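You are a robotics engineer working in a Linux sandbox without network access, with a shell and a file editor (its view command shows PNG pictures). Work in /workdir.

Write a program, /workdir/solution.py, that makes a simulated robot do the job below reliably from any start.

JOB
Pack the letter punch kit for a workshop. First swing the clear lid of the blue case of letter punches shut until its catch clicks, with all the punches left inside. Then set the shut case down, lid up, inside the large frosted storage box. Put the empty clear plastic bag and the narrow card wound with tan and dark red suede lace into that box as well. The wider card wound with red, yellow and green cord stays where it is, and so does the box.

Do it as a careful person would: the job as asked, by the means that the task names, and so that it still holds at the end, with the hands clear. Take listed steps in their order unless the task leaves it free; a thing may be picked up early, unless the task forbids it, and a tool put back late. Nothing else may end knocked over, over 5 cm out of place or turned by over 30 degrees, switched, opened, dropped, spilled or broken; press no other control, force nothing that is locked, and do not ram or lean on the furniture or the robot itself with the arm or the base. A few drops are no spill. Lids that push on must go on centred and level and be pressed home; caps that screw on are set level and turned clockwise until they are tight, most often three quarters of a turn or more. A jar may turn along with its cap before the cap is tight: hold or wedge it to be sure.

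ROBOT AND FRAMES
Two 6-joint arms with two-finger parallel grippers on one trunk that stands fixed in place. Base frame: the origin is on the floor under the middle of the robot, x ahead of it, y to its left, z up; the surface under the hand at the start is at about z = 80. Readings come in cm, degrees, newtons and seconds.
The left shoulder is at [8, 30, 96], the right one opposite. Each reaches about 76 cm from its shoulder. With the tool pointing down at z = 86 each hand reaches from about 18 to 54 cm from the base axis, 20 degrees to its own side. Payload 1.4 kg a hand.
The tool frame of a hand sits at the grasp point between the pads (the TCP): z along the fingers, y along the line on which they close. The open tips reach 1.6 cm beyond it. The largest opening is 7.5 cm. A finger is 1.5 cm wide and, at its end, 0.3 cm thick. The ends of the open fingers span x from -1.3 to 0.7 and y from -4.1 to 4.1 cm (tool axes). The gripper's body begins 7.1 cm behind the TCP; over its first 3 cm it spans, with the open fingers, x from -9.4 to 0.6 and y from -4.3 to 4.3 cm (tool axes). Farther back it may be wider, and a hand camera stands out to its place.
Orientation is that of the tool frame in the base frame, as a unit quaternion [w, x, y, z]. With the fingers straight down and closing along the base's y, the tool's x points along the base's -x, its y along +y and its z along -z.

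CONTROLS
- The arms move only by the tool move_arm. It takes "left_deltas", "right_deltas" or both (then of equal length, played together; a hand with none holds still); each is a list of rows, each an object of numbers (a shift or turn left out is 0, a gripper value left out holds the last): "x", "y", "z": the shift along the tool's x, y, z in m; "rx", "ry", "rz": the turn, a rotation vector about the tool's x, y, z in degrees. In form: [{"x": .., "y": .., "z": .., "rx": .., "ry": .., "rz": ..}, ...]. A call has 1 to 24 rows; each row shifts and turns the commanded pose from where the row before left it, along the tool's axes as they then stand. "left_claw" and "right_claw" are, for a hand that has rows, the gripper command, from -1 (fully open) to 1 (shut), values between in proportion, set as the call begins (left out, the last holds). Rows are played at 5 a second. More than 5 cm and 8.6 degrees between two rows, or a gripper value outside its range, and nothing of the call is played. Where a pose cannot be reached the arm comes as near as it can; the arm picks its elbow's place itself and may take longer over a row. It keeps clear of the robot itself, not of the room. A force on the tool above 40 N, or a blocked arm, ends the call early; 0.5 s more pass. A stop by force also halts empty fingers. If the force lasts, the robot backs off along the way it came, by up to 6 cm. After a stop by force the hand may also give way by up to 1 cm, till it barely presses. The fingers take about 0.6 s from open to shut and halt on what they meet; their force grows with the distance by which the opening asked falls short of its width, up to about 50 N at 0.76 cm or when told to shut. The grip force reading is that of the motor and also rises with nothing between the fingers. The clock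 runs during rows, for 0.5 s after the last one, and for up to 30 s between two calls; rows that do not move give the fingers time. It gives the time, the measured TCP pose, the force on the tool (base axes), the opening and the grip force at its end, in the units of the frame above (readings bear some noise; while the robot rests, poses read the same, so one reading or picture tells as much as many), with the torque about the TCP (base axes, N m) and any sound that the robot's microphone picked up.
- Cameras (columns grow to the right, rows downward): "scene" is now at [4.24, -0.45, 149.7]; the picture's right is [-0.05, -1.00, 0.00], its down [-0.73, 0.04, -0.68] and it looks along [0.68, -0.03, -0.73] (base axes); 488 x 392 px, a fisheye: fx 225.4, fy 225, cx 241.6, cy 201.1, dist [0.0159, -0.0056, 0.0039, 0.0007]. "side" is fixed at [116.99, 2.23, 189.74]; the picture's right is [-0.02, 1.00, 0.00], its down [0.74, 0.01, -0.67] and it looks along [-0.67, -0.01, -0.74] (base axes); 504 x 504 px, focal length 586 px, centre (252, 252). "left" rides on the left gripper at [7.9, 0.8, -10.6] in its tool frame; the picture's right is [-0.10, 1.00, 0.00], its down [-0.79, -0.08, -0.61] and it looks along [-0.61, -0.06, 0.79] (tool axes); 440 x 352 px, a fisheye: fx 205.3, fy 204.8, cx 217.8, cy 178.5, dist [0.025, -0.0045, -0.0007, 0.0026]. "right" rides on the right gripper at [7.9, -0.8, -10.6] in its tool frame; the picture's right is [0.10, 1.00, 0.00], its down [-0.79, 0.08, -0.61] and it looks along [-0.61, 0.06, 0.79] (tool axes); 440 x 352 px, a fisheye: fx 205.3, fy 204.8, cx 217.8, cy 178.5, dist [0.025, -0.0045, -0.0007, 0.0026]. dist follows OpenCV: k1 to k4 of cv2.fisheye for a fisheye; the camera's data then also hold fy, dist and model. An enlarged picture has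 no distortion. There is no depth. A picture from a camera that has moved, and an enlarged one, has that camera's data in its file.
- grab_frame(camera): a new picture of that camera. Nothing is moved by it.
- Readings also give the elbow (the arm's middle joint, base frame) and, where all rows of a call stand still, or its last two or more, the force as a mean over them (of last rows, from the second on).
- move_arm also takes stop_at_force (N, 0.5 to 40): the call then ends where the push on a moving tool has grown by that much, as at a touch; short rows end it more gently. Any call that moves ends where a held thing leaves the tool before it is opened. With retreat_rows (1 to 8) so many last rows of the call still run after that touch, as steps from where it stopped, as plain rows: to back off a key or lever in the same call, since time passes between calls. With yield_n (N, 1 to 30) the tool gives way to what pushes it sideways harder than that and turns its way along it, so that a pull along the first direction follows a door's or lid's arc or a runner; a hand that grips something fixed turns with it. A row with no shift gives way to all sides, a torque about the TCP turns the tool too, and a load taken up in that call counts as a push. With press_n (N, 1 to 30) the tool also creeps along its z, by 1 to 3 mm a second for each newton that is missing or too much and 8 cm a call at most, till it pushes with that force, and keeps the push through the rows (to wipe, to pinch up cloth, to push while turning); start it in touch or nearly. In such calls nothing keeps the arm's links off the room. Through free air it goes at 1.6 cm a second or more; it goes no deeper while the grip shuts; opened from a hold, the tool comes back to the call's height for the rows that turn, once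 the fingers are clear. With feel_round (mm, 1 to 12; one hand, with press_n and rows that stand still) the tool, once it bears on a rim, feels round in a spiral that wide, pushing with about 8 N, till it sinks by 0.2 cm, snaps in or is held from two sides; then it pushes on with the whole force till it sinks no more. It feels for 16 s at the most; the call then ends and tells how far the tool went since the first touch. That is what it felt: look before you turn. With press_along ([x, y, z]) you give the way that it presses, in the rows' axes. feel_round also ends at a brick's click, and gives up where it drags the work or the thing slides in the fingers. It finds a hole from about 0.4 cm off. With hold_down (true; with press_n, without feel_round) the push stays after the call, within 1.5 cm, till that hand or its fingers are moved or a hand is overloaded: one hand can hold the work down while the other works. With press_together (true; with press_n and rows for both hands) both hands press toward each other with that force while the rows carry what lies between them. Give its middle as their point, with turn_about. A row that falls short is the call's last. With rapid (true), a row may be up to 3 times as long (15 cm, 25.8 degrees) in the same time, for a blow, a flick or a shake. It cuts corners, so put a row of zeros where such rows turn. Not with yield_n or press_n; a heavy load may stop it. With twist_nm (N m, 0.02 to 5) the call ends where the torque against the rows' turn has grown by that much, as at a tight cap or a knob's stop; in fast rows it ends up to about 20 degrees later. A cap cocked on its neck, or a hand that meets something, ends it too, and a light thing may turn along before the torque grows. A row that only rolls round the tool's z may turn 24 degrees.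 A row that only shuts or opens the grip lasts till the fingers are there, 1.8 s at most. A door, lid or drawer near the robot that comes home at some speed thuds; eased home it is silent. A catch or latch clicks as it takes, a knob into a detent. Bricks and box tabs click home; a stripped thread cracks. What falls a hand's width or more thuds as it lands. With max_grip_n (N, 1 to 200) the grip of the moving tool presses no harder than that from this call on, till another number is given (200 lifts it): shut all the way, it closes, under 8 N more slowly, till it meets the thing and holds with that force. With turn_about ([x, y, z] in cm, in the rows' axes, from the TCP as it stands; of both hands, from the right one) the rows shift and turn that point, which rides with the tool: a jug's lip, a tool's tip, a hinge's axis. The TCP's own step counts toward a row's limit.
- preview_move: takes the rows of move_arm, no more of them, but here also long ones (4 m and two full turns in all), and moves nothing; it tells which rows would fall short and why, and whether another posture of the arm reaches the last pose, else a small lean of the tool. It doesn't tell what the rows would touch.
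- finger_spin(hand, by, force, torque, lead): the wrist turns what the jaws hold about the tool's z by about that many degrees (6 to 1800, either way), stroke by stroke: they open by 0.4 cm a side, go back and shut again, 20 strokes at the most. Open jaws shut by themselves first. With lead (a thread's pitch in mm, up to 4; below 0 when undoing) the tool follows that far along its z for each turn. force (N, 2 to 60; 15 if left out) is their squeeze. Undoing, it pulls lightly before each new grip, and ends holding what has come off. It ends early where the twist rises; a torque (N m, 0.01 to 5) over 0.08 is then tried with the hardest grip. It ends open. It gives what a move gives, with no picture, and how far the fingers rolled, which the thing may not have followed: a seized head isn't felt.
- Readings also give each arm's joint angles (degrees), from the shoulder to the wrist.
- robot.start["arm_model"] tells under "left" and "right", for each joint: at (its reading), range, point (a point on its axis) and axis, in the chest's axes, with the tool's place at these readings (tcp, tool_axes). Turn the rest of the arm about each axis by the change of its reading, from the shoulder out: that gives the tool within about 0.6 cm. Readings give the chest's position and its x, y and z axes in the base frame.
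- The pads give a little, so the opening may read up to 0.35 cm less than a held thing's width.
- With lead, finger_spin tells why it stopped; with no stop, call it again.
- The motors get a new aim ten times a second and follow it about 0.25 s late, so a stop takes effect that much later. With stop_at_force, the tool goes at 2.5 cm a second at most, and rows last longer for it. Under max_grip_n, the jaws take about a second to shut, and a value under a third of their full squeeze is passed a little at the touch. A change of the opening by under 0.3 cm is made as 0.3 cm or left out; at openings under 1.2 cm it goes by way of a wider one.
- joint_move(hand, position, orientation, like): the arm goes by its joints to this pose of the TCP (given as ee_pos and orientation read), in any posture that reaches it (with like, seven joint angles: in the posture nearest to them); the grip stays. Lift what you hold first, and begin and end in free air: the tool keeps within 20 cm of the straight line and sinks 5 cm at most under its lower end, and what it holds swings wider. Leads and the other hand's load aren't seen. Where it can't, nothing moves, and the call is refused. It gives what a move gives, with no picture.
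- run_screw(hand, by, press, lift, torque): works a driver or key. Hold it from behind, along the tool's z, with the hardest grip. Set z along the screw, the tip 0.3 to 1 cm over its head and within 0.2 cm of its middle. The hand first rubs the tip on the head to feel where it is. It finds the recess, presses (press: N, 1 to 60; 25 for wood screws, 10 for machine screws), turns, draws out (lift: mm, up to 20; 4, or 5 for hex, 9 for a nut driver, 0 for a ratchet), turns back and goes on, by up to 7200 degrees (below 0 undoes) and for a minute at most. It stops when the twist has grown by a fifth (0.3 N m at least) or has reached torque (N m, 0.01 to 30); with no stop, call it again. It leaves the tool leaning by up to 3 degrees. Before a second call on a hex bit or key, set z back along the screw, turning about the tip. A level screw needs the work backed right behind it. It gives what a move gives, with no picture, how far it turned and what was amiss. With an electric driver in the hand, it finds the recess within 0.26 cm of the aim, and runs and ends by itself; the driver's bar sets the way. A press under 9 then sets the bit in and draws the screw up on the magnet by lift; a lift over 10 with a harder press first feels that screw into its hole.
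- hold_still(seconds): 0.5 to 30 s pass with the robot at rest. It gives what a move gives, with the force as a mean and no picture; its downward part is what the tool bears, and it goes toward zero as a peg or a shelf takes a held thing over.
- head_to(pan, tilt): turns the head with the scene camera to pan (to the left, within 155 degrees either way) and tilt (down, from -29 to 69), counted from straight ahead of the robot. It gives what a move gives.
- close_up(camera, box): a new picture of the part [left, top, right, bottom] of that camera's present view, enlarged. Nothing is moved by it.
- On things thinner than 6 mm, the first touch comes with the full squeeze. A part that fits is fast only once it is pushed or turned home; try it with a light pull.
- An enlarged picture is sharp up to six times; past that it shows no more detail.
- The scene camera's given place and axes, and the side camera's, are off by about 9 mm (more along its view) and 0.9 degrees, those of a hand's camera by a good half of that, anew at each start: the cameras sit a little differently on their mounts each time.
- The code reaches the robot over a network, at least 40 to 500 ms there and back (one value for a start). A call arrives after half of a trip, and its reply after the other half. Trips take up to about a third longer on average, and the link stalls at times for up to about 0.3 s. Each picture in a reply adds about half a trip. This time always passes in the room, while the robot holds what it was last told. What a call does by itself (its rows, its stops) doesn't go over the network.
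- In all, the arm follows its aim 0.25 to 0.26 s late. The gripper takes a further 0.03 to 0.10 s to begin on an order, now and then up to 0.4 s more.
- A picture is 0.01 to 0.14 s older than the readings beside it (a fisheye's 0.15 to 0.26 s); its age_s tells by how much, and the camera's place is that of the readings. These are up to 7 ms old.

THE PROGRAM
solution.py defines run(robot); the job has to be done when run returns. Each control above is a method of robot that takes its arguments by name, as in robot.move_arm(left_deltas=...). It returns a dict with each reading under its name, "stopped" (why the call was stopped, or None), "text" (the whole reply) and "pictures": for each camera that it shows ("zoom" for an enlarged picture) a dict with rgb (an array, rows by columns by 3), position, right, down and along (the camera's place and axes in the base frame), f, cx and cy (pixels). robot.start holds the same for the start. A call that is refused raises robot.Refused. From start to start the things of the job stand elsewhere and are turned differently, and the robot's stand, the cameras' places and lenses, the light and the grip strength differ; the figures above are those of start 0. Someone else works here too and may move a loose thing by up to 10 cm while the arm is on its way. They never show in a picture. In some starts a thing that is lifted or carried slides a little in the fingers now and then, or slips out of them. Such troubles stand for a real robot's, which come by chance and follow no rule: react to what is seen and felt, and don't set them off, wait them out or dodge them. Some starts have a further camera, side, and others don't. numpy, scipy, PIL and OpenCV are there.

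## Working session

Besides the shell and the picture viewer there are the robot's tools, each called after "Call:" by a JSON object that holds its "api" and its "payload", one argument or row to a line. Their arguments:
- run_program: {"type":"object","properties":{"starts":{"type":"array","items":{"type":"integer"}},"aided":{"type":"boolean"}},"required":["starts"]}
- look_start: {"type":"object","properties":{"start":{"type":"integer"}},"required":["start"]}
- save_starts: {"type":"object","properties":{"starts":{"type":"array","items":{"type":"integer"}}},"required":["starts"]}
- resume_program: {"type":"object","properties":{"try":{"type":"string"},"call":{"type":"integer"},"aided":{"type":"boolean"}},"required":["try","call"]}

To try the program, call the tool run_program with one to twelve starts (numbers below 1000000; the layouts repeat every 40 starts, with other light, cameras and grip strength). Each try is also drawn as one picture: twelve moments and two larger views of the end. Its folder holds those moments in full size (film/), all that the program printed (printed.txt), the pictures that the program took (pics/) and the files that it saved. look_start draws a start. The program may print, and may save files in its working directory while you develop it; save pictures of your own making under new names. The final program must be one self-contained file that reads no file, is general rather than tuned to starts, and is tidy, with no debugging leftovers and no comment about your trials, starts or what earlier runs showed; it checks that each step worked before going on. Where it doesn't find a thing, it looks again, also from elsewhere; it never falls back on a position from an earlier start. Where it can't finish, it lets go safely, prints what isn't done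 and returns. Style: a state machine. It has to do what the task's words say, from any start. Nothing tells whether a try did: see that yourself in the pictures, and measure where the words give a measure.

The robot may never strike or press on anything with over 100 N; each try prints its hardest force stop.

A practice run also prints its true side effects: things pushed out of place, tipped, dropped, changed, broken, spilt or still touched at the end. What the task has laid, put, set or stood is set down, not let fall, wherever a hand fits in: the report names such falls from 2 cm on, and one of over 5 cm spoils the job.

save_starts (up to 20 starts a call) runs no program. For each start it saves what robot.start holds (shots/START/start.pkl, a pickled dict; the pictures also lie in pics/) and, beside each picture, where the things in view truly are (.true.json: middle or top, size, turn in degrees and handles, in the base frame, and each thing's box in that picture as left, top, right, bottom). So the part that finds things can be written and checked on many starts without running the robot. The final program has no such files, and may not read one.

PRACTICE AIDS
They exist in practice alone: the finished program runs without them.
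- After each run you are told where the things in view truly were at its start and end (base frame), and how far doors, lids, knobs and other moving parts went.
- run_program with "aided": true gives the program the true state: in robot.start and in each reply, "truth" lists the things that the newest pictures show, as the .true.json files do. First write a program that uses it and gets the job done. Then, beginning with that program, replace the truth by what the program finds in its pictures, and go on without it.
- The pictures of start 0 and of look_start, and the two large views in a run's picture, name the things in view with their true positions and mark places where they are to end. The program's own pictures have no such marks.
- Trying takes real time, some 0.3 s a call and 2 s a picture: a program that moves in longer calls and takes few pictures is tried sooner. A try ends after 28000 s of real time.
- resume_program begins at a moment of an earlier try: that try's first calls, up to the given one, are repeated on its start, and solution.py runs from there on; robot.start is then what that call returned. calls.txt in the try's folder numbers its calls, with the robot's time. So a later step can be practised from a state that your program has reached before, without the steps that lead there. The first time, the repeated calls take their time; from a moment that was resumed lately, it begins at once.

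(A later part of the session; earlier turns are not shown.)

```bash
cd /workdir; ls dev dev/src; wc -l dev/src/*.py; ls
```

```text
dev:
aid.py
build.sh
cal1.py
cal2.py
core.py
dbg.py
e1.py
e2.py
e3.py
e4.py
e5.py
e6.py
lg.sh
load.py
mk.sh
mont.py
pm.py
reach.py
src
src_v1
summ.py
t_bagin.py
t_box.py
t_box0.py
t_box2.py
t_box3.py
t_box4.py
t_box5.py
t_c1.py
t_c2.py
t_card.py
t_card0.py
t_fing.py
t_grasp.py
t_hb0.py
t_hb1.py
t_hb2.py
t_hb3.py
t_held.py
t_kin.py
t_lab2.py
t_label.py
t_plan.py
t_top.py
t_v.py
view

dev/src:
a_geometry.py
b_arm.py
c_picture.py
d_things.py
e_plan.py
f_eyes.py
g_job.py
   77 dev/src/a_geometry.py
  230 dev/src/b_arm.py
  178 dev/src/c_picture.py
  151 dev/src/d_things.py
  267 dev/src/e_plan.py
  201 dev/src/f_eyes.py
  320 dev/src/g_job.py
 1424 total
__pycache__
dev
pics
runs
shots
solution.py
start0
view
```

```bash
cd /workdir/dev; cat src/a_geometry.py src/b_arm.py
```

```text
from collections import Counter
from dataclasses import dataclass, field, replace
from enum import Enum, auto

import cv2
import numpy as np
from scipy import ndimage, optimize
from scipy.spatial.transform import Rotation

# All lengths are in cm and all angles in degrees, in the base frame unless said otherwise.
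TABLE_Z = 80.0
TRAVEL_Z = 96.0
BENCH_LOW, BENCH_HIGH = (20.0, -70.0), (66.0, 70.0)
UP = np.array([0.0, 0.0, 1.0])
FINGERS_DOWN = np.diag([-1.0, 1.0, -1.0])
FINGERTIP = np.array([0.0, 0.0, 1.6])
MOST_DROOP = 6.0


# ---------------------------------------------------------------- geometry

def rot(vector):
    return Rotation.from_rotvec(vector, degrees=True).as_matrix()


def rotvec(matrix):
    return Rotation.from_matrix(matrix).as_rotvec(degrees=True)


def heading(yaw):
    return np.array([np.cos(np.radians(yaw)), np.sin(np.radians(yaw)), 0.0])


def azimuth(vector):
    return float(np.degrees(np.arctan2(vector[1], vector[0])))


def wrap(angle, period=360.0):
    return (angle + period / 2) % period - period / 2


def tool_axes(yaw, tilt=0.0):
    """Fingers down with the hand camera facing along yaw, then tipped forward by tilt."""
    return rot(yaw * UP) @ rot([0.0, -tilt, 0.0]) @ FINGERS_DOWN


@dataclass
class Pose:
    p: np.ndarray
    R: np.ndarray = field(default_factory=lambda: np.eye(3))

    @staticmethod
    def flat(x, y, z, yaw):
        return Pose(np.array([x, y, z], float), rot(yaw * UP))

    @property
    def yaw(self):
        return azimuth(self.R[:, 0])

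    @property
    def slope(self):
        return float(np.degrees(np.arccos(np.clip(self.R[2, 2], -1, 1))))

    def __call__(self, points):
        return np.asarray(points, float) @ self.R.T + self.p

    def __matmul__(self, other):
        return Pose(self(other.p), self.R @ other.R)

    def inverse(self):
        return Pose(-self.R.T @ self.p, self.R.T)

    def moved(self, shift, turn=(0.0, 0.0, 0.0)):
        return Pose(self.p + shift, rot(turn) @ self.R)

    def toward(self, other, share):
        return self.moved(share * (other.p - self.p), share * rotvec(other.R @ self.R.T))


# ---------------------------------------------------------------- arms

class Kinematics:
    """A base turn, three parallel pitch joints, a side swing and a roll."""

    def __init__(self, model, chest):
        used = [i for i, axis in enumerate(model["axis"]) if any(axis)]
        self.at = np.array(model["at"])[used]
        self.low, self.high = np.array(model["range"])[used].T
        self.points = np.array(model["point"])[used] + chest
        self.axes = np.array(model["axis"])[used]
        self.axes /= np.linalg.norm(self.axes, axis=1, keepdims=True)
        self.tool = Pose(np.array(model["tcp"]) + chest,
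                         Rotation.from_matrix(np.array(model["tool_axes"]).T).as_matrix())
        self.base = self.points[0]
        wrist = self.points[5] + self.axes[5] * ((self.points[4] - self.points[5]) @ self.axes[5])
        self.wrist = self.tool.inverse()(wrist)
        bearing, hand, swing, roll, centre = self._split(self.tool.p, self.tool.R)
        outward = heading(np.degrees(bearing))
        shoulder, elbow, joint = [(q - self.base) @ outward + 1j * q[2] for q in self.points[1:4]]
        self.shoulder = shoulder
        self.lengths = np.abs([elbow - shoulder, joint - elbow, centre - joint])
        self.signs = np.sign([self.axes[0, 2], 1, 1, 1, self.axes[4] @ outward,
                              self.axes[5] @ self.tool.R[:, 2]])
        self.offsets = self.at - self.signs * self._angles(self.tool.p, self.tool.R)

    def _split(self, p, R):
        wrist = p + R @ self.wrist - self.base * [1, 1, 0]
        bearing = np.arctan2(wrist[..., 1], wrist[..., 0])
        c, s = np.cos(bearing)[..., None], np.sin(bearing)[..., None]
        out, side = c * R[..., 0, :] + s * R[..., 1, :], c * R[..., 1, :] - s * R[..., 0, :]
        hand = np.arctan2(R[..., 2, 2], out[..., 2])
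        hand = np.where(hand > np.pi / 2, hand - 2 * np.pi, hand)
        centre = np.hypot(wrist[..., 0], wrist[..., 1]) + 1j * wrist[..., 2]
        return bearing, hand, np.arcsin(np.clip(side[..., 2], -1, 1)), np.arctan2(side[..., 0], side[..., 1]), centre

    def _angles(self, p, R):
        bearing, hand, swing, roll, centre = self._split(p, R)
        upper, fore, last = self.lengths
        span = centre - last * np.exp(1j * hand) - self.shoulder
        cosine = (np.abs(span) ** 2 - upper ** 2 - fore ** 2) / (2 * upper * fore)
        bend = np.arccos(np.clip(cosine, -1, 1))
        lift = np.angle(span) + np.arctan2(fore * np.sin(bend), upper + fore * np.cos(bend))
        return np.degrees(np.stack([bearing, -lift, bend, lift - bend - hand, swing, roll], -1))

    def joints(self, p, R):
        return self.offsets + self.signs * self._angles(p, R)

    def margin(self, p, R):
        """Degrees that the joint nearest to a limit has left; each cm short of a stretched arm counts as three."""
        angles = self._angles(p, R)
        joints = self.offsets + self.signs * angles
        upper, fore, _ = self.lengths
        slack = upper + fore - np.abs(upper + fore * np.exp(1j * np.radians(angles[..., 2])))
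        return np.minimum(np.minimum(joints - self.low, self.high - joints).min(-1), 3 * slack - 1)

    def pose(self, joints):
        chain = Pose(np.zeros(3))
        for axis, point, angle in zip(self.axes, self.points, joints - self.at):
            turn = rot(axis * angle)
            chain = chain @ Pose(point - turn @ point, turn)
        return chain @ self.tool

    def leaned(self, pose, angle):
        """The pose with the fingers tipped away from the arm's base."""
        return pose.moved(0.0, angle * heading(azimuth(pose.p - self.base) - 90))

    def least_lean(self, pose):
        """The smallest lean that brings the pose well within reach, or else the best one."""
        angles = np.array(sorted(range(-30, 62, 2), key=abs), float)
        turns = rot(angles[:, None] * heading(azimuth(pose.p - self.base) - 90))
        return angles[np.minimum(self.margin(pose.p, turns @ pose.R), 5.0).argmax()]


class Link:
    """The robot's controls together with the latest readings."""

    def __init__(self, robot):
        self.robot = robot
        self.readings = robot.start
        self.clicks = 0

    def call(self, control, **arguments):
        reply = getattr(self.robot, control)(**arguments)
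        if "clock" in reply:
            self.readings = reply
            self.clicks += any(line.startswith("heard") and "click" in line
                               for line in reply["text"].splitlines())
        return reply

    def picture(self, camera, box=None):
        if box is None:
            return Picture.read(self.call("grab_frame", camera=camera)["pictures"][camera])
        return Picture.read(self.call("close_up", camera=camera, box=box)["pictures"]["zoom"])


class Hand:
    """An arm, with its aim: the commanded pose, which the soft arm follows only roughly."""

    def __init__(self, link, side):
        self.link, self.side = link, side
        self.sign = 1 if side == "left" else -1
        self.arm = Kinematics(link.readings["arm_model"][side], np.array(link.readings["chest position"]))
        self.aim = self.pose
        self.droop = np.zeros((2, 3))
        self.parked = False
        self.shut = False

    @property
    def pose(self):
        w, x, y, z = self.link.readings[self.side + "_orientation"]
        return Pose(np.array(self.link.readings[self.side + "_ee_pos"]),
                    Rotation.from_quat([x, y, z, w]).as_matrix())

    @property
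    def width(self):
        return self.link.readings[self.side + "_width"]

    def tucked(self, bearing):
        """A pose close to the shoulder, in which the arm can turn without sweeping the bench."""
        return Pose(self.arm.base * [1, 1, 0] + 24 * heading(bearing) + 99 * UP, tool_axes(bearing))

    def _play(self, poses, still, **options):
        rows, way = [], [self.aim, *poses]
        for step in (a.inverse() @ b for a, b in zip(way, poses)):
            rows.append(dict(zip(("x", "y", "z", "rx", "ry", "rz"), map(float, [*step.p / 100, *rotvec(step.R)]))))
        reply = self.link.call("move_arm", **{self.side + "_deltas": rows + [{}] * still}, **options)
        finished = not reply["stopped"] and "out of reach" not in reply["text"]
        self.aim = way[-1] if finished else self.pose
        return finished

    def follow(self, poses, speed=4.0, still=0, **options):
        """Go through the poses, easing in and out; speed is in cm a row. False if stopped."""
        way = [self.aim, *poses]
        costs = [max(np.linalg.norm(b.p - a.p) / speed,
                     np.linalg.norm(rotvec(b.R @ a.R.T)) / min(7.5, 3.5 * speed), 1e-6)
                 for a, b in zip(way, way[1:])]
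        marks = np.r_[0.0, np.cumsum(costs)]
        calls = int(np.ceil(marks[-1] / 18))
        count = int(np.ceil(marks[-1] / calls + 1.6))
        pace = np.minimum(1.0, 0.4 * np.minimum(np.arange(1, count + 1), np.arange(count, 0, -1)))
        for call in range(calls):
            places = np.interp((call + np.cumsum(pace) / pace.sum()) * marks[-1] / calls, marks, range(len(way)))
            legs = np.minimum(places.astype(int), len(way) - 2)
            steps = [way[i].toward(way[i + 1], place - i) for i, place in zip(legs, places)]
            if not self._play(steps, still, **options):
                return False
        return True

    def grip(self, opening, force=200):
        claw = float(np.clip(1 - opening / 3.75, -1, 1))
        self._play([], 6, **{self.side + "_claw": claw, "max_grip_n": force})
        self.shut = opening == 0

    def column(self, start, height):
        """Poses straight up from start, leaning just as much as the reach needs."""
        poses, lean = [], 0.0
        for z in np.linspace(start.p[2], height, int(abs(height - start.p[2]) / 1.5) + 2)[1:]:
            pose = Pose(np.r_[start.p[:2], z], start.R)
            lean = max(lean, self.arm.least_lean(pose), key=abs)
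            poses.append(self.arm.leaned(pose, lean))
        return poses

    def rise(self, height, **options):
        return self.aim.p[2] > height - 0.3 or self.follow(self.column(self.aim, height), **options)

    def swing(self, start, goal):
        """Poses from start to goal by the joints, never sagging between the two."""
        first, last = (self.arm.joints(pose.p, pose.R) for pose in (start, goal))
        poses = []
        for share in np.linspace(0, 1, 12)[1:-1]:
            pose = self.arm.pose(first + share * (last - first))
            pose.p[2] = start.p[2] + share * (goal.p[2] - start.p[2])
            poses.append(pose)
        return poses + [goal]

    def corner(self, pose):
        """The tucked pose by way of which the hand goes between its parking place and a pose over the bench."""
        return self.tucked(min(self.sign * azimuth(pose.p - self.arm.base), 30.0) * self.sign)

    def travel(self, *goals):
        """Go through poses at travelling height."""
        if not self.rise(TRAVEL_Z, speed=2.5):
            return False
        way = [self.aim, *([self.corner(goals[0])] if self.parked else []), *goals]
        self.parked = False
        return self.follow([pose for a, b in zip(way, way[1:]) for pose in self.swing(a, b)], still=1)

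    def park(self):
        """Fold the arm away beside the robot. There it hardly droops, so its pose also tells its aim."""
        for _ in range(3):
            if not self.parked:
                self.parked = self.travel(self.corner(self.aim), self.tucked(95.0 * self.sign))
                self.parked &= bool(np.linalg.norm(self.pose.p - self.aim.p) < 5.0)
                self.aim = self.pose

    def creep(self, shift):
        return self.follow([self.aim.moved(shift)], speed=1.2, still=1)

    def nudge(self, goal, gain=1.0):
        """Go to goal, allowing for a running mean of how far the soft arm rests from its aim."""
        pose = self.pose
        self.droop += gain * (np.array([pose.p - self.aim.p, rotvec(pose.R @ self.aim.R.T)]) - self.droop)
        self.droop = np.clip(self.droop, -MOST_DROOP, MOST_DROOP)
        return self.follow([goal.moved(*-self.droop)], speed=1.5, still=1)

    @property
    def lag(self):
        """How far the hand stands above its aim: it grows as the hand comes to bear on something."""
        return self.pose.p[2] - self.aim.p[2]

    def lower(self, goal):
        """Sink to a point in short steps, or till the hand comes to bear; gives the height that is left."""
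        free = max(self.lag, 0.0)
        for _ in range(int((self.pose.p[2] - goal[2]) / 1.1) + 3):
            miss = goal - self.pose.p
            if miss[2] > -0.25 or self.lag > free + 1.3:
                break
            if not self.creep(np.r_[0.5 * miss[:2], max(miss[2], -1.1)]):
                break
        return self.pose.p[2] - goal[2]

    def touch_down(self, lowest):
        """Sink till the hand stands still and bears a little on what is under it, but not below lowest."""
        while self.pose.p[2] > lowest:
            before = self.pose.p[2]
            if not self.creep(-0.7 * UP) or self.lag > (0.9 if before - self.pose.p[2] < 0.2 else 2.2):
                break
```

```bash
cd /workdir/dev; cat src/c_picture.py src/d_things.py
```

```text
# ---------------------------------------------------------------- pictures

@dataclass
class Picture:
    rgb: np.ndarray
    camera: Pose
    focal: np.ndarray
    centre: np.ndarray
    fisheye: list

    @staticmethod
    def read(data):
        axes = Rotation.from_matrix(np.array([data["right"], data["down"], data["along"]]).T).as_matrix()
        return Picture(data["rgb"].astype(np.float32), Pose(np.array(data["position"]), axes),
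                       np.array([data["f"], data.get("fy", data["f"])]), np.array([data["cx"], data["cy"]]),
                       data["dist"] if data.get("model") == "fisheye" else None)

    def project(self, points):
        local = self.camera.inverse()(points)
        if self.fisheye is None:
            return self.centre + self.focal * local[..., :2] / np.maximum(local[..., 2:], 1e-3)
        radius = np.maximum(np.linalg.norm(local[..., :2], axis=-1, keepdims=True), 1e-9)
        angle = np.minimum(np.arctan2(radius, local[..., 2:]), 1.5)
        bent = angle * np.polyval([*self.fisheye[::-1], 1.0], angle ** 2)
        return self.centre + self.focal * local[..., :2] * bent / radius

    def sample(self, points):
        """Colours at a two-dimensional array of points; not a number outside the picture."""
        pixels = self.project(points).astype(np.float32)
        return cv2.remap(self.rgb, pixels, None, cv2.INTER_LINEAR, borderValue=(np.nan,) * 4)

    def blurred(self, sigma):
        return replace(self, rgb=cv2.GaussianBlur(self.rgb, (0, 0), sigma))


def polyline(corners, spacing=1.2):
    corners = np.array(corners, float)
    return np.vstack([np.linspace(a, b, int(np.linalg.norm(b - a) / spacing) + 2)
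                      for a, b in zip(corners, corners[1:])])


def edge(start, end, bright, spacing=0.4):
    """Points along a straight edge, each with the direction to its bright side and that of the edge."""
    points = polyline([start, end], spacing)
    along = (points[-1] - points[0]) / np.linalg.norm(points[-1] - points[0])
    normal = bright - along * (along @ bright)
    return np.stack(np.broadcast_arrays(points, normal / np.linalg.norm(normal), along), 1)


def fit_edges(picture, pose, edges, tone, reaches, doubt, smear=0.0):
    """Move a model's edges onto those of the picture; gives the pose and the share of points that agree.

    tone turns colours into brightness, reaches are the search widths of the rounds, doubt is how far
    the pose may be off in three shifts and three turns, and smear averages along the edges.
    """
    points, normals, tangents = edges.transpose(1, 0, 2)
    doubt, change = np.array(doubt, float), np.zeros(6)

    def moved(amounts):
        return pose.moved(amounts[:3] * doubt[:3], amounts[3:] * doubt[3:])

    for reach in reaches:
        now = moved(change)
        offsets = np.linspace(-reach, reach, 33)
        lines = points[:, None] + offsets[:, None] * normals[:, None]
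        profile = np.mean([tone(picture.sample(now(lines + shift * tangents[:, None])))
                           for shift in np.linspace(-smear, smear, 7 if smear else 1)], axis=0)
        slope = np.nan_to_num(ndimage.gaussian_filter1d(profile, 1.5, axis=1, order=1, mode="nearest"))
        peak = np.maximum(slope - 0.6 * slope.max(1, keepdims=True), 0) ** 2
        peak *= np.abs(np.arange(33) - slope.argmax(1)[:, None]) <= 3
        found = peak @ offsets / np.maximum(peak.sum(1), 1e-12)
        strength = np.clip(slope.max(1) / (np.percentile(slope.max(1), 60) + 1e-9), 0, 1)
        target = picture.project(now(points + found[:, None] * normals))
        along = picture.project(now(points + 0.05 * tangents)) - picture.project(now(points))
        across = along[:, ::-1] * [1, -1] / (np.linalg.norm(along, axis=1, keepdims=True) + 1e-9)
        scale = np.abs(((picture.project(now(points + normals * reach / 6))
                         - picture.project(now(points))) * across).sum(1)) + 0.2

        def misses(amounts):
            return ((picture.project(moved(amounts)(points)) - target) * across).sum(1) / scale

        weight = strength
        for _ in range(4):
            change = optimize.least_squares(lambda amounts: np.r_[weight * misses(amounts), amounts], change,
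                                            method="lm", max_nfev=30).x
            weight = strength / np.sqrt(1 + misses(change) ** 2) ** 1.5
    return moved(change), float(np.mean((np.abs(misses(change)) < 1.5) & (strength > 0.25)))


def tones(rgb):
    """Brightness and two measures of hue; a colour cast only adds a constant to each."""
    r, g, b = np.moveaxis(np.log(np.asarray(rgb, np.float32) + 20), -1, 0)
    return np.stack([(r + g + b) / 3, r - b, 2 * (r - g)], -1)


def grid(low, high, cell, z):
    x, y = np.meshgrid(*(np.arange(a, b + cell / 2, cell) for a, b in zip(low[:2], high[:2])), indexing="ij")
    return np.stack([x, y, np.full_like(x, z)], -1)


def top_view(picture, points):
    """The tones of a picture at a grid of points, smoothed to the grid's cell."""
    middle = points[len(points) // 2, points.shape[1] // 2]
    cell = picture.focal[0] * np.linalg.norm(points[1, 0] - points[0, 0]) / np.linalg.norm(middle - picture.camera.p)
    return tones(picture.blurred(0.4 * cell).sample(points))


def peaks(scores, spacing, count):
    """The best cells of a stack of score maps, each the best of its neighbourhood, with their layers."""
    best, layers = np.max(scores, 0), np.argmax(scores, 0)
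    cells = np.argwhere(best == ndimage.maximum_filter(best, spacing))
    cells = cells[np.argsort(-best[tuple(cells.T)])[:count]]
    return [(tuple(cell), layers[tuple(cell)]) for cell in cells]


class Look:
    """A thing seen from above, made of level patches (x0, x1, y0, y1, z, colour); later ones cover earlier."""

    def __init__(self, *patches):
        bounds = np.array([patch[:4] for patch in patches])
        points = grid(bounds[:, ::2].min(0) + 0.1, bounds[:, 1::2].max(0), 0.2, np.nan).reshape(-1, 3)
        colours = np.zeros_like(points)
        for x0, x1, y0, y1, z, colour in patches:
            covered = ((points[:, :2] >= (x0, y0)) & (points[:, :2] < (x1, y1))).all(1)
            points[covered, 2], colours[covered] = z, colour
        used = np.isfinite(points[:, 2])
        self.points, self.tones = points[used], tones(colours[used])
        self.tones -= self.tones.mean(0)
        self.z = float(np.median(self.points[:, 2]))

    def search(self, picture, low, high, floor, yaws=range(0, 360, 8), count=1):
        """The places between two corners that are most like the thing, each the best of its neighbourhood."""
        cell = 0.5
        reach = int(np.linalg.norm(self.points[:, :2], axis=1).max() / cell) + 8
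        points = grid(np.subtract(low[:2], reach * cell), np.add(high[:2], reach * cell), cell, floor + self.z)
        image = top_view(picture, points)
        image = np.nan_to_num(image - np.nanmedian(image, axis=(0, 1)))
        ray = points.mean((0, 1)) - picture.camera.p
        scores = []
        for yaw in yaws:
            turned = self.points @ rot(yaw * UP).T
            flat = turned[:, :2] - (turned[:, 2:] - self.z) * np.clip(ray[:2] / ray[2], -1, 1)
            cells = tuple(np.clip(np.round(flat / cell).astype(int) + reach, 0, 2 * reach).T)
            weight, pattern = np.zeros((2 * reach + 1,) * 2), np.zeros((2 * reach + 1,) * 2 + (3,))
            np.add.at(weight, cells, 1.0)
            np.add.at(pattern, cells, self.tones)
            agree = sum(cv2.filter2D(image[..., i], -1, pattern[..., i]) for i in range(3))
            spread = (cv2.filter2D((image ** 2).sum(-1), -1, weight)
                      - (cv2.filter2D(image, -1, weight) ** 2).sum(-1) / weight.sum())
            scores.append(self.correlation(agree, spread)[reach:-reach, reach:-reach])
        points = points[reach:-reach, reach:-reach]
        return [Pose.flat(*points[place][:2], floor, yaws[turn]) for place, turn in peaks(scores, 16, count)]

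    def correlation(self, agree, spread):
        power = (self.tones ** 2).sum()
        return agree / np.sqrt((np.maximum(spread, 0) + 0.05 * power) * power)

    def refine(self, picture, pose):
        """The correlation and the pose after shifting and turning it in its own plane to fit best."""
        smooth = picture.blurred(0.15 * picture.focal[0] / np.linalg.norm(pose.p - picture.camera.p))

        def moved(change):
            return pose @ Pose.flat(change[0], change[1], 0.0, 8 * change[2])

        def misfit(change):
            seen = tones(smooth.sample(moved(change)(self.points)[None]))[0]
            seen = np.nan_to_num(seen - np.nan_to_num(seen).sum(0) / max(np.isfinite(seen[:, 0]).sum(), 1))
            return -self.correlation((seen * self.tones).sum(), (seen ** 2).sum())

        fit = climb(misfit, 3, 0.5)
        return -float(fit.fun), moved(fit.x)


def climb(misfit, count, step):
    return optimize.minimize(misfit, np.zeros(count), method="Nelder-Mead", options=dict(
        initial_simplex=step * (np.vstack([np.zeros(count), np.eye(count)]) - 0.25), xatol=0.02, fatol=1e-3))


# ---------------------------------------------------------------- what the things look like

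WOOD = (200, 160, 105)
PALENESS = np.float32([0.2, 1.0, 0.0])  # the mix of tones in which the wood's grain cancels
X, Y = np.eye(3)[:2]

# The case: x points to its hinge, and the label on its shut lid has a white part and a dark band.
LID_TOP = 5.65
LABEL_X, LABEL_Y = (-3.26, 1.19, 3.13), (-4.45, 7.37)
SHUT_CASE = Look((-3.0, 3.0, -7.6, 0.0, 4.6, (65, 65, 62)), (3.0, 4.4, -4.0, 7.0, LID_TOP, WOOD),
                 (*LABEL_X[:2], *LABEL_Y, LID_TOP, (240, 230, 200)), (*LABEL_X[1:], *LABEL_Y, LID_TOP, (55, 53, 48)))
OPEN_CASE = Look((-6.0, 5.0, -10.0, 10.0, 1.8, WOOD), (-4.0, 3.6, -8.4, 8.4, 1.8, (55, 58, 60)),
                 (6.7, 8.2, -4.4, 7.3, 9.0, (240, 230, 200)))
LABEL_EDGES = np.vstack(
    [edge((x, LABEL_Y[0] + 0.4, LID_TOP), (x, LABEL_Y[1] - 0.4, LID_TOP), bright)
     for x, bright in zip(LABEL_X, (X, -X, X))]
    + [edge((LABEL_X[0] + 0.3, y, LID_TOP), (LABEL_X[1] - 0.3, y, LID_TOP), bright, 0.2)
       for y, bright in zip(LABEL_Y, (Y, -Y))])

# The narrow card: dark red, tan and black lace, then a grey tab with a pale label toward its y.
LACE_CARD = Look((-4.2, 4.2, -6.4, 6.4, 1.4, WOOD), (-2.9, 2.9, -5.3, 5.3, 1.2, (80, 76, 60)),
                 (-1.3, 1.7, 1.2, 3.9, 1.2, (170, 160, 130)), (-3.0, 3.0, -4.9, -3.0, 2.1, (85, 45, 35)),
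                 (-3.0, 3.0, -3.0, -0.7, 2.2, (165, 120, 75)), (-3.0, 3.0, -0.7, 0.8, 2.1, (65, 55, 42)))

# The outline of the open fingers as a hand camera sees them, in the tool frame.
FINGER_EDGES = np.vstack([part for side in (1, -1) for part in (
    edge((0.6, side * 4.13, 1.2), (0.6, side * 4.54, -1.0), side * Y, 0.2),
    edge((0.6, side * 4.54, -1.0), (0.6, side * 5.38, -3.0), side * Y, 0.2),
    edge((-1.16, side * 3.75, 0.8), (-3.07, side * 3.75, -2.0), -side * Y, 0.2),
    edge((0.6, side * 3.8, 1.65), (0.6, side * 3.98, 1.65), UP, 0.03))])


def warmth(rgb):
    return np.log(np.maximum(2 * rgb[..., 0] - rgb[..., 2], 1) + 8)


def whiteness(rgb):
    return np.sqrt(rgb @ np.float32([0.2, 0.2, 0.6]))


def label_pose(picture, case):
    """The pose of the shut case in all six freedoms, and the share of the label's edges that is seen."""
    middle = np.array([0.0, np.mean(LABEL_Y), LID_TOP])
    edges = LABEL_EDGES - [middle, np.zeros(3), np.zeros(3)]
    pose, agreement = fit_edges(picture, case @ Pose(middle), edges, whiteness,
                                (1.0, 0.7, 0.4, 0.2, 0.15), (1, 1, 1, 4, 4, 4))
    return agreement, pose @ Pose(-middle)


class BoxOutline:
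    """The frosted box in a picture: its rim and its bottom edge are faint pale lines with a small step across."""

    RIM = np.array([8.78, 16.5, 10.35])
    BOTTOM = np.array([8.1, 15.7, 0.15])

    def __init__(self, picture, near, width):
        self.width = width
        self.stretch = min(int(np.ceil(5 / width ** 2)), 20)
        blur = 0.25 * width * picture.focal[0] / np.linalg.norm(near - picture.camera.p)
        self.picture = replace(picture, rgb=tones(picture.rgb)).blurred(max(blur, 0.6))
        rows = []
        for loop in (self.BOTTOM, self.RIM):
            for across, along, stretches in ((0, 1, 3), (1, 0, 2)):
                for side in (1, -1):
                    for share in np.linspace(-1, 1, stretches * self.stretch):
                        place = np.ones(3)
                        place[across], place[along] = side, share * (1 - 2 / self.BOTTOM[along])
                        rows.append((loop * place, side * np.eye(3)[across]))
        self.lines = np.array(rows).transpose(1, 0, 2)

    def scores(self, places, R):
        offsets, outward = self.lines @ R.T
        points = places[:, None] + offsets
        inner, middle, outer = (self.picture.sample(points + k * self.width * outward) for k in (-1, 0, 1))
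        step, ridge = inner - outer, (inner + outer) / 2 - middle
        faint = np.exp(-(step[..., 0] / 0.4) ** 2 - (step[..., 1] / 0.25) ** 2)

        def by_stretch(evidence):
            return np.nan_to_num(np.tanh(evidence) * faint).reshape(len(places), -1, self.stretch).mean(-1)

        return (by_stretch(ridge @ PALENESS / 0.03) + 0.5 * np.abs(by_stretch(step @ PALENESS / 0.06))
                + 0.25 * np.abs(by_stretch(step[..., 0] / 0.1))).mean(-1)

    def search(self, low, high, turns, count):
        points = grid(low, high, self.width, TABLE_Z)
        scores = [self.scores(points.reshape(-1, 3), R).reshape(points.shape[:2]) for R in turns]
        return [Pose(points[cell], turns[turn]) for cell, turn in peaks(scores, 5, count)]

    def refine(self, pose, tilts):
        """The score and the pose that fits best; the distance, and the slope if tilts, are left free."""
        ray = pose.p + 3 * UP - self.picture.camera.p

        def moved(change):
            turn = np.r_[change[4:] if tilts else (0, 0), change[3]]
            return pose.moved(np.r_[change[:2], 0] + 1.5 * change[2] * ray / ray[2], 4 * turn)

        def misfit(change):
            return 0.005 * (change[2:] ** 2).sum() - self.scores(moved(change).p[None], moved(change).R)[0]

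        fit = climb(misfit, 6 if tilts else 4, 0.6)
        return -float(fit.fun), moved(fit.x)


def find_bag(picture, low, high, floor, allowed=None):
    """The score and place of the patch that is paler, but not much brighter or darker, than all around it."""
    cell, reach = 0.5, 20
    points = grid(np.subtract(low[:2], reach * cell), np.add(high[:2], reach * cell), cell, floor + 1.5)
    image = top_view(picture, points)
    core = ndimage.median_filter(np.nan_to_num(image, nan=9.0), (9, 9, 1))
    ring = [np.round(18.5 * heading(yaw)[:2]).astype(int) for yaw in range(0, 360, 15)]
    around = np.array([np.roll(image, -offset, (0, 1)) for offset in ring])
    darker, paler, _ = np.moveaxis(around - core, -1, 0)
    votes = np.nan_to_num(np.tanh(paler / 0.08) * np.exp(-(darker / 0.25) ** 2 - (paler / 0.5) ** 4))
    scores = ndimage.gaussian_filter(votes.mean(0), 1.5)
    if allowed is not None:
        scores *= allowed(points)
    (cell, _), = peaks([scores[reach:-reach, reach:-reach]], 5, 1)
    cell = tuple(np.add(cell, reach))
    contrast = np.nan_to_num(np.nanmedian(paler[(..., *cell)]))
    alike = (np.abs(image - core[cell])[..., :2] < (0.25, max(0.5 * contrast, 0.02))).all(-1)
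    place = points[cell]
    for _ in range(4):
        patch = alike & (np.linalg.norm(points - place, axis=-1) < 7.5)
        place = points[patch].mean(0) if patch.any() else place
    return float(scores[cell]), Pose.flat(*place[:2], floor, 0.0)


def find_new_film(before, after, box):
    """How much paler a patch of the box's floor has become between two pictures, and its place."""
    points = box(grid(-BOX_INNER_FLOOR, BOX_INNER_FLOOR, 0.5, 2.0))
    paler = (top_view(before, points) - top_view(after, points))[..., 1]
    scores = ndimage.median_filter(np.nan_to_num(paler - np.median(np.nan_to_num(paler))), 9)
    (cell, _), = peaks([scores], 5, 1)
    return float(scores[cell]), Pose.flat(*points[cell][:2], TABLE_Z + BOX_FLOOR_Z, 0.0)


def bare_top(picture):
    """A test of whether points lie well inside the bare wood of the table."""
    cell = 0.5
    points = grid(BENCH_LOW, BENCH_HIGH, cell, TABLE_Z)
    image = top_view(picture, points)
    wood = np.nanmedian(image[(np.abs(points[..., :2] - (42, 10)) < (9, 30)).all(-1)], axis=0)
    bare = ndimage.binary_closing((np.abs(image - wood) < (0.25, 0.11, 0.12)).all(-1), iterations=2)
    room = cell * ndimage.distance_transform_edt(bare)

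    def is_bare(places):
        return ndimage.map_coordinates(room, ((places[:, :2] - BENCH_LOW) / cell).T, order=0) > 2.0

    return is_bare
```

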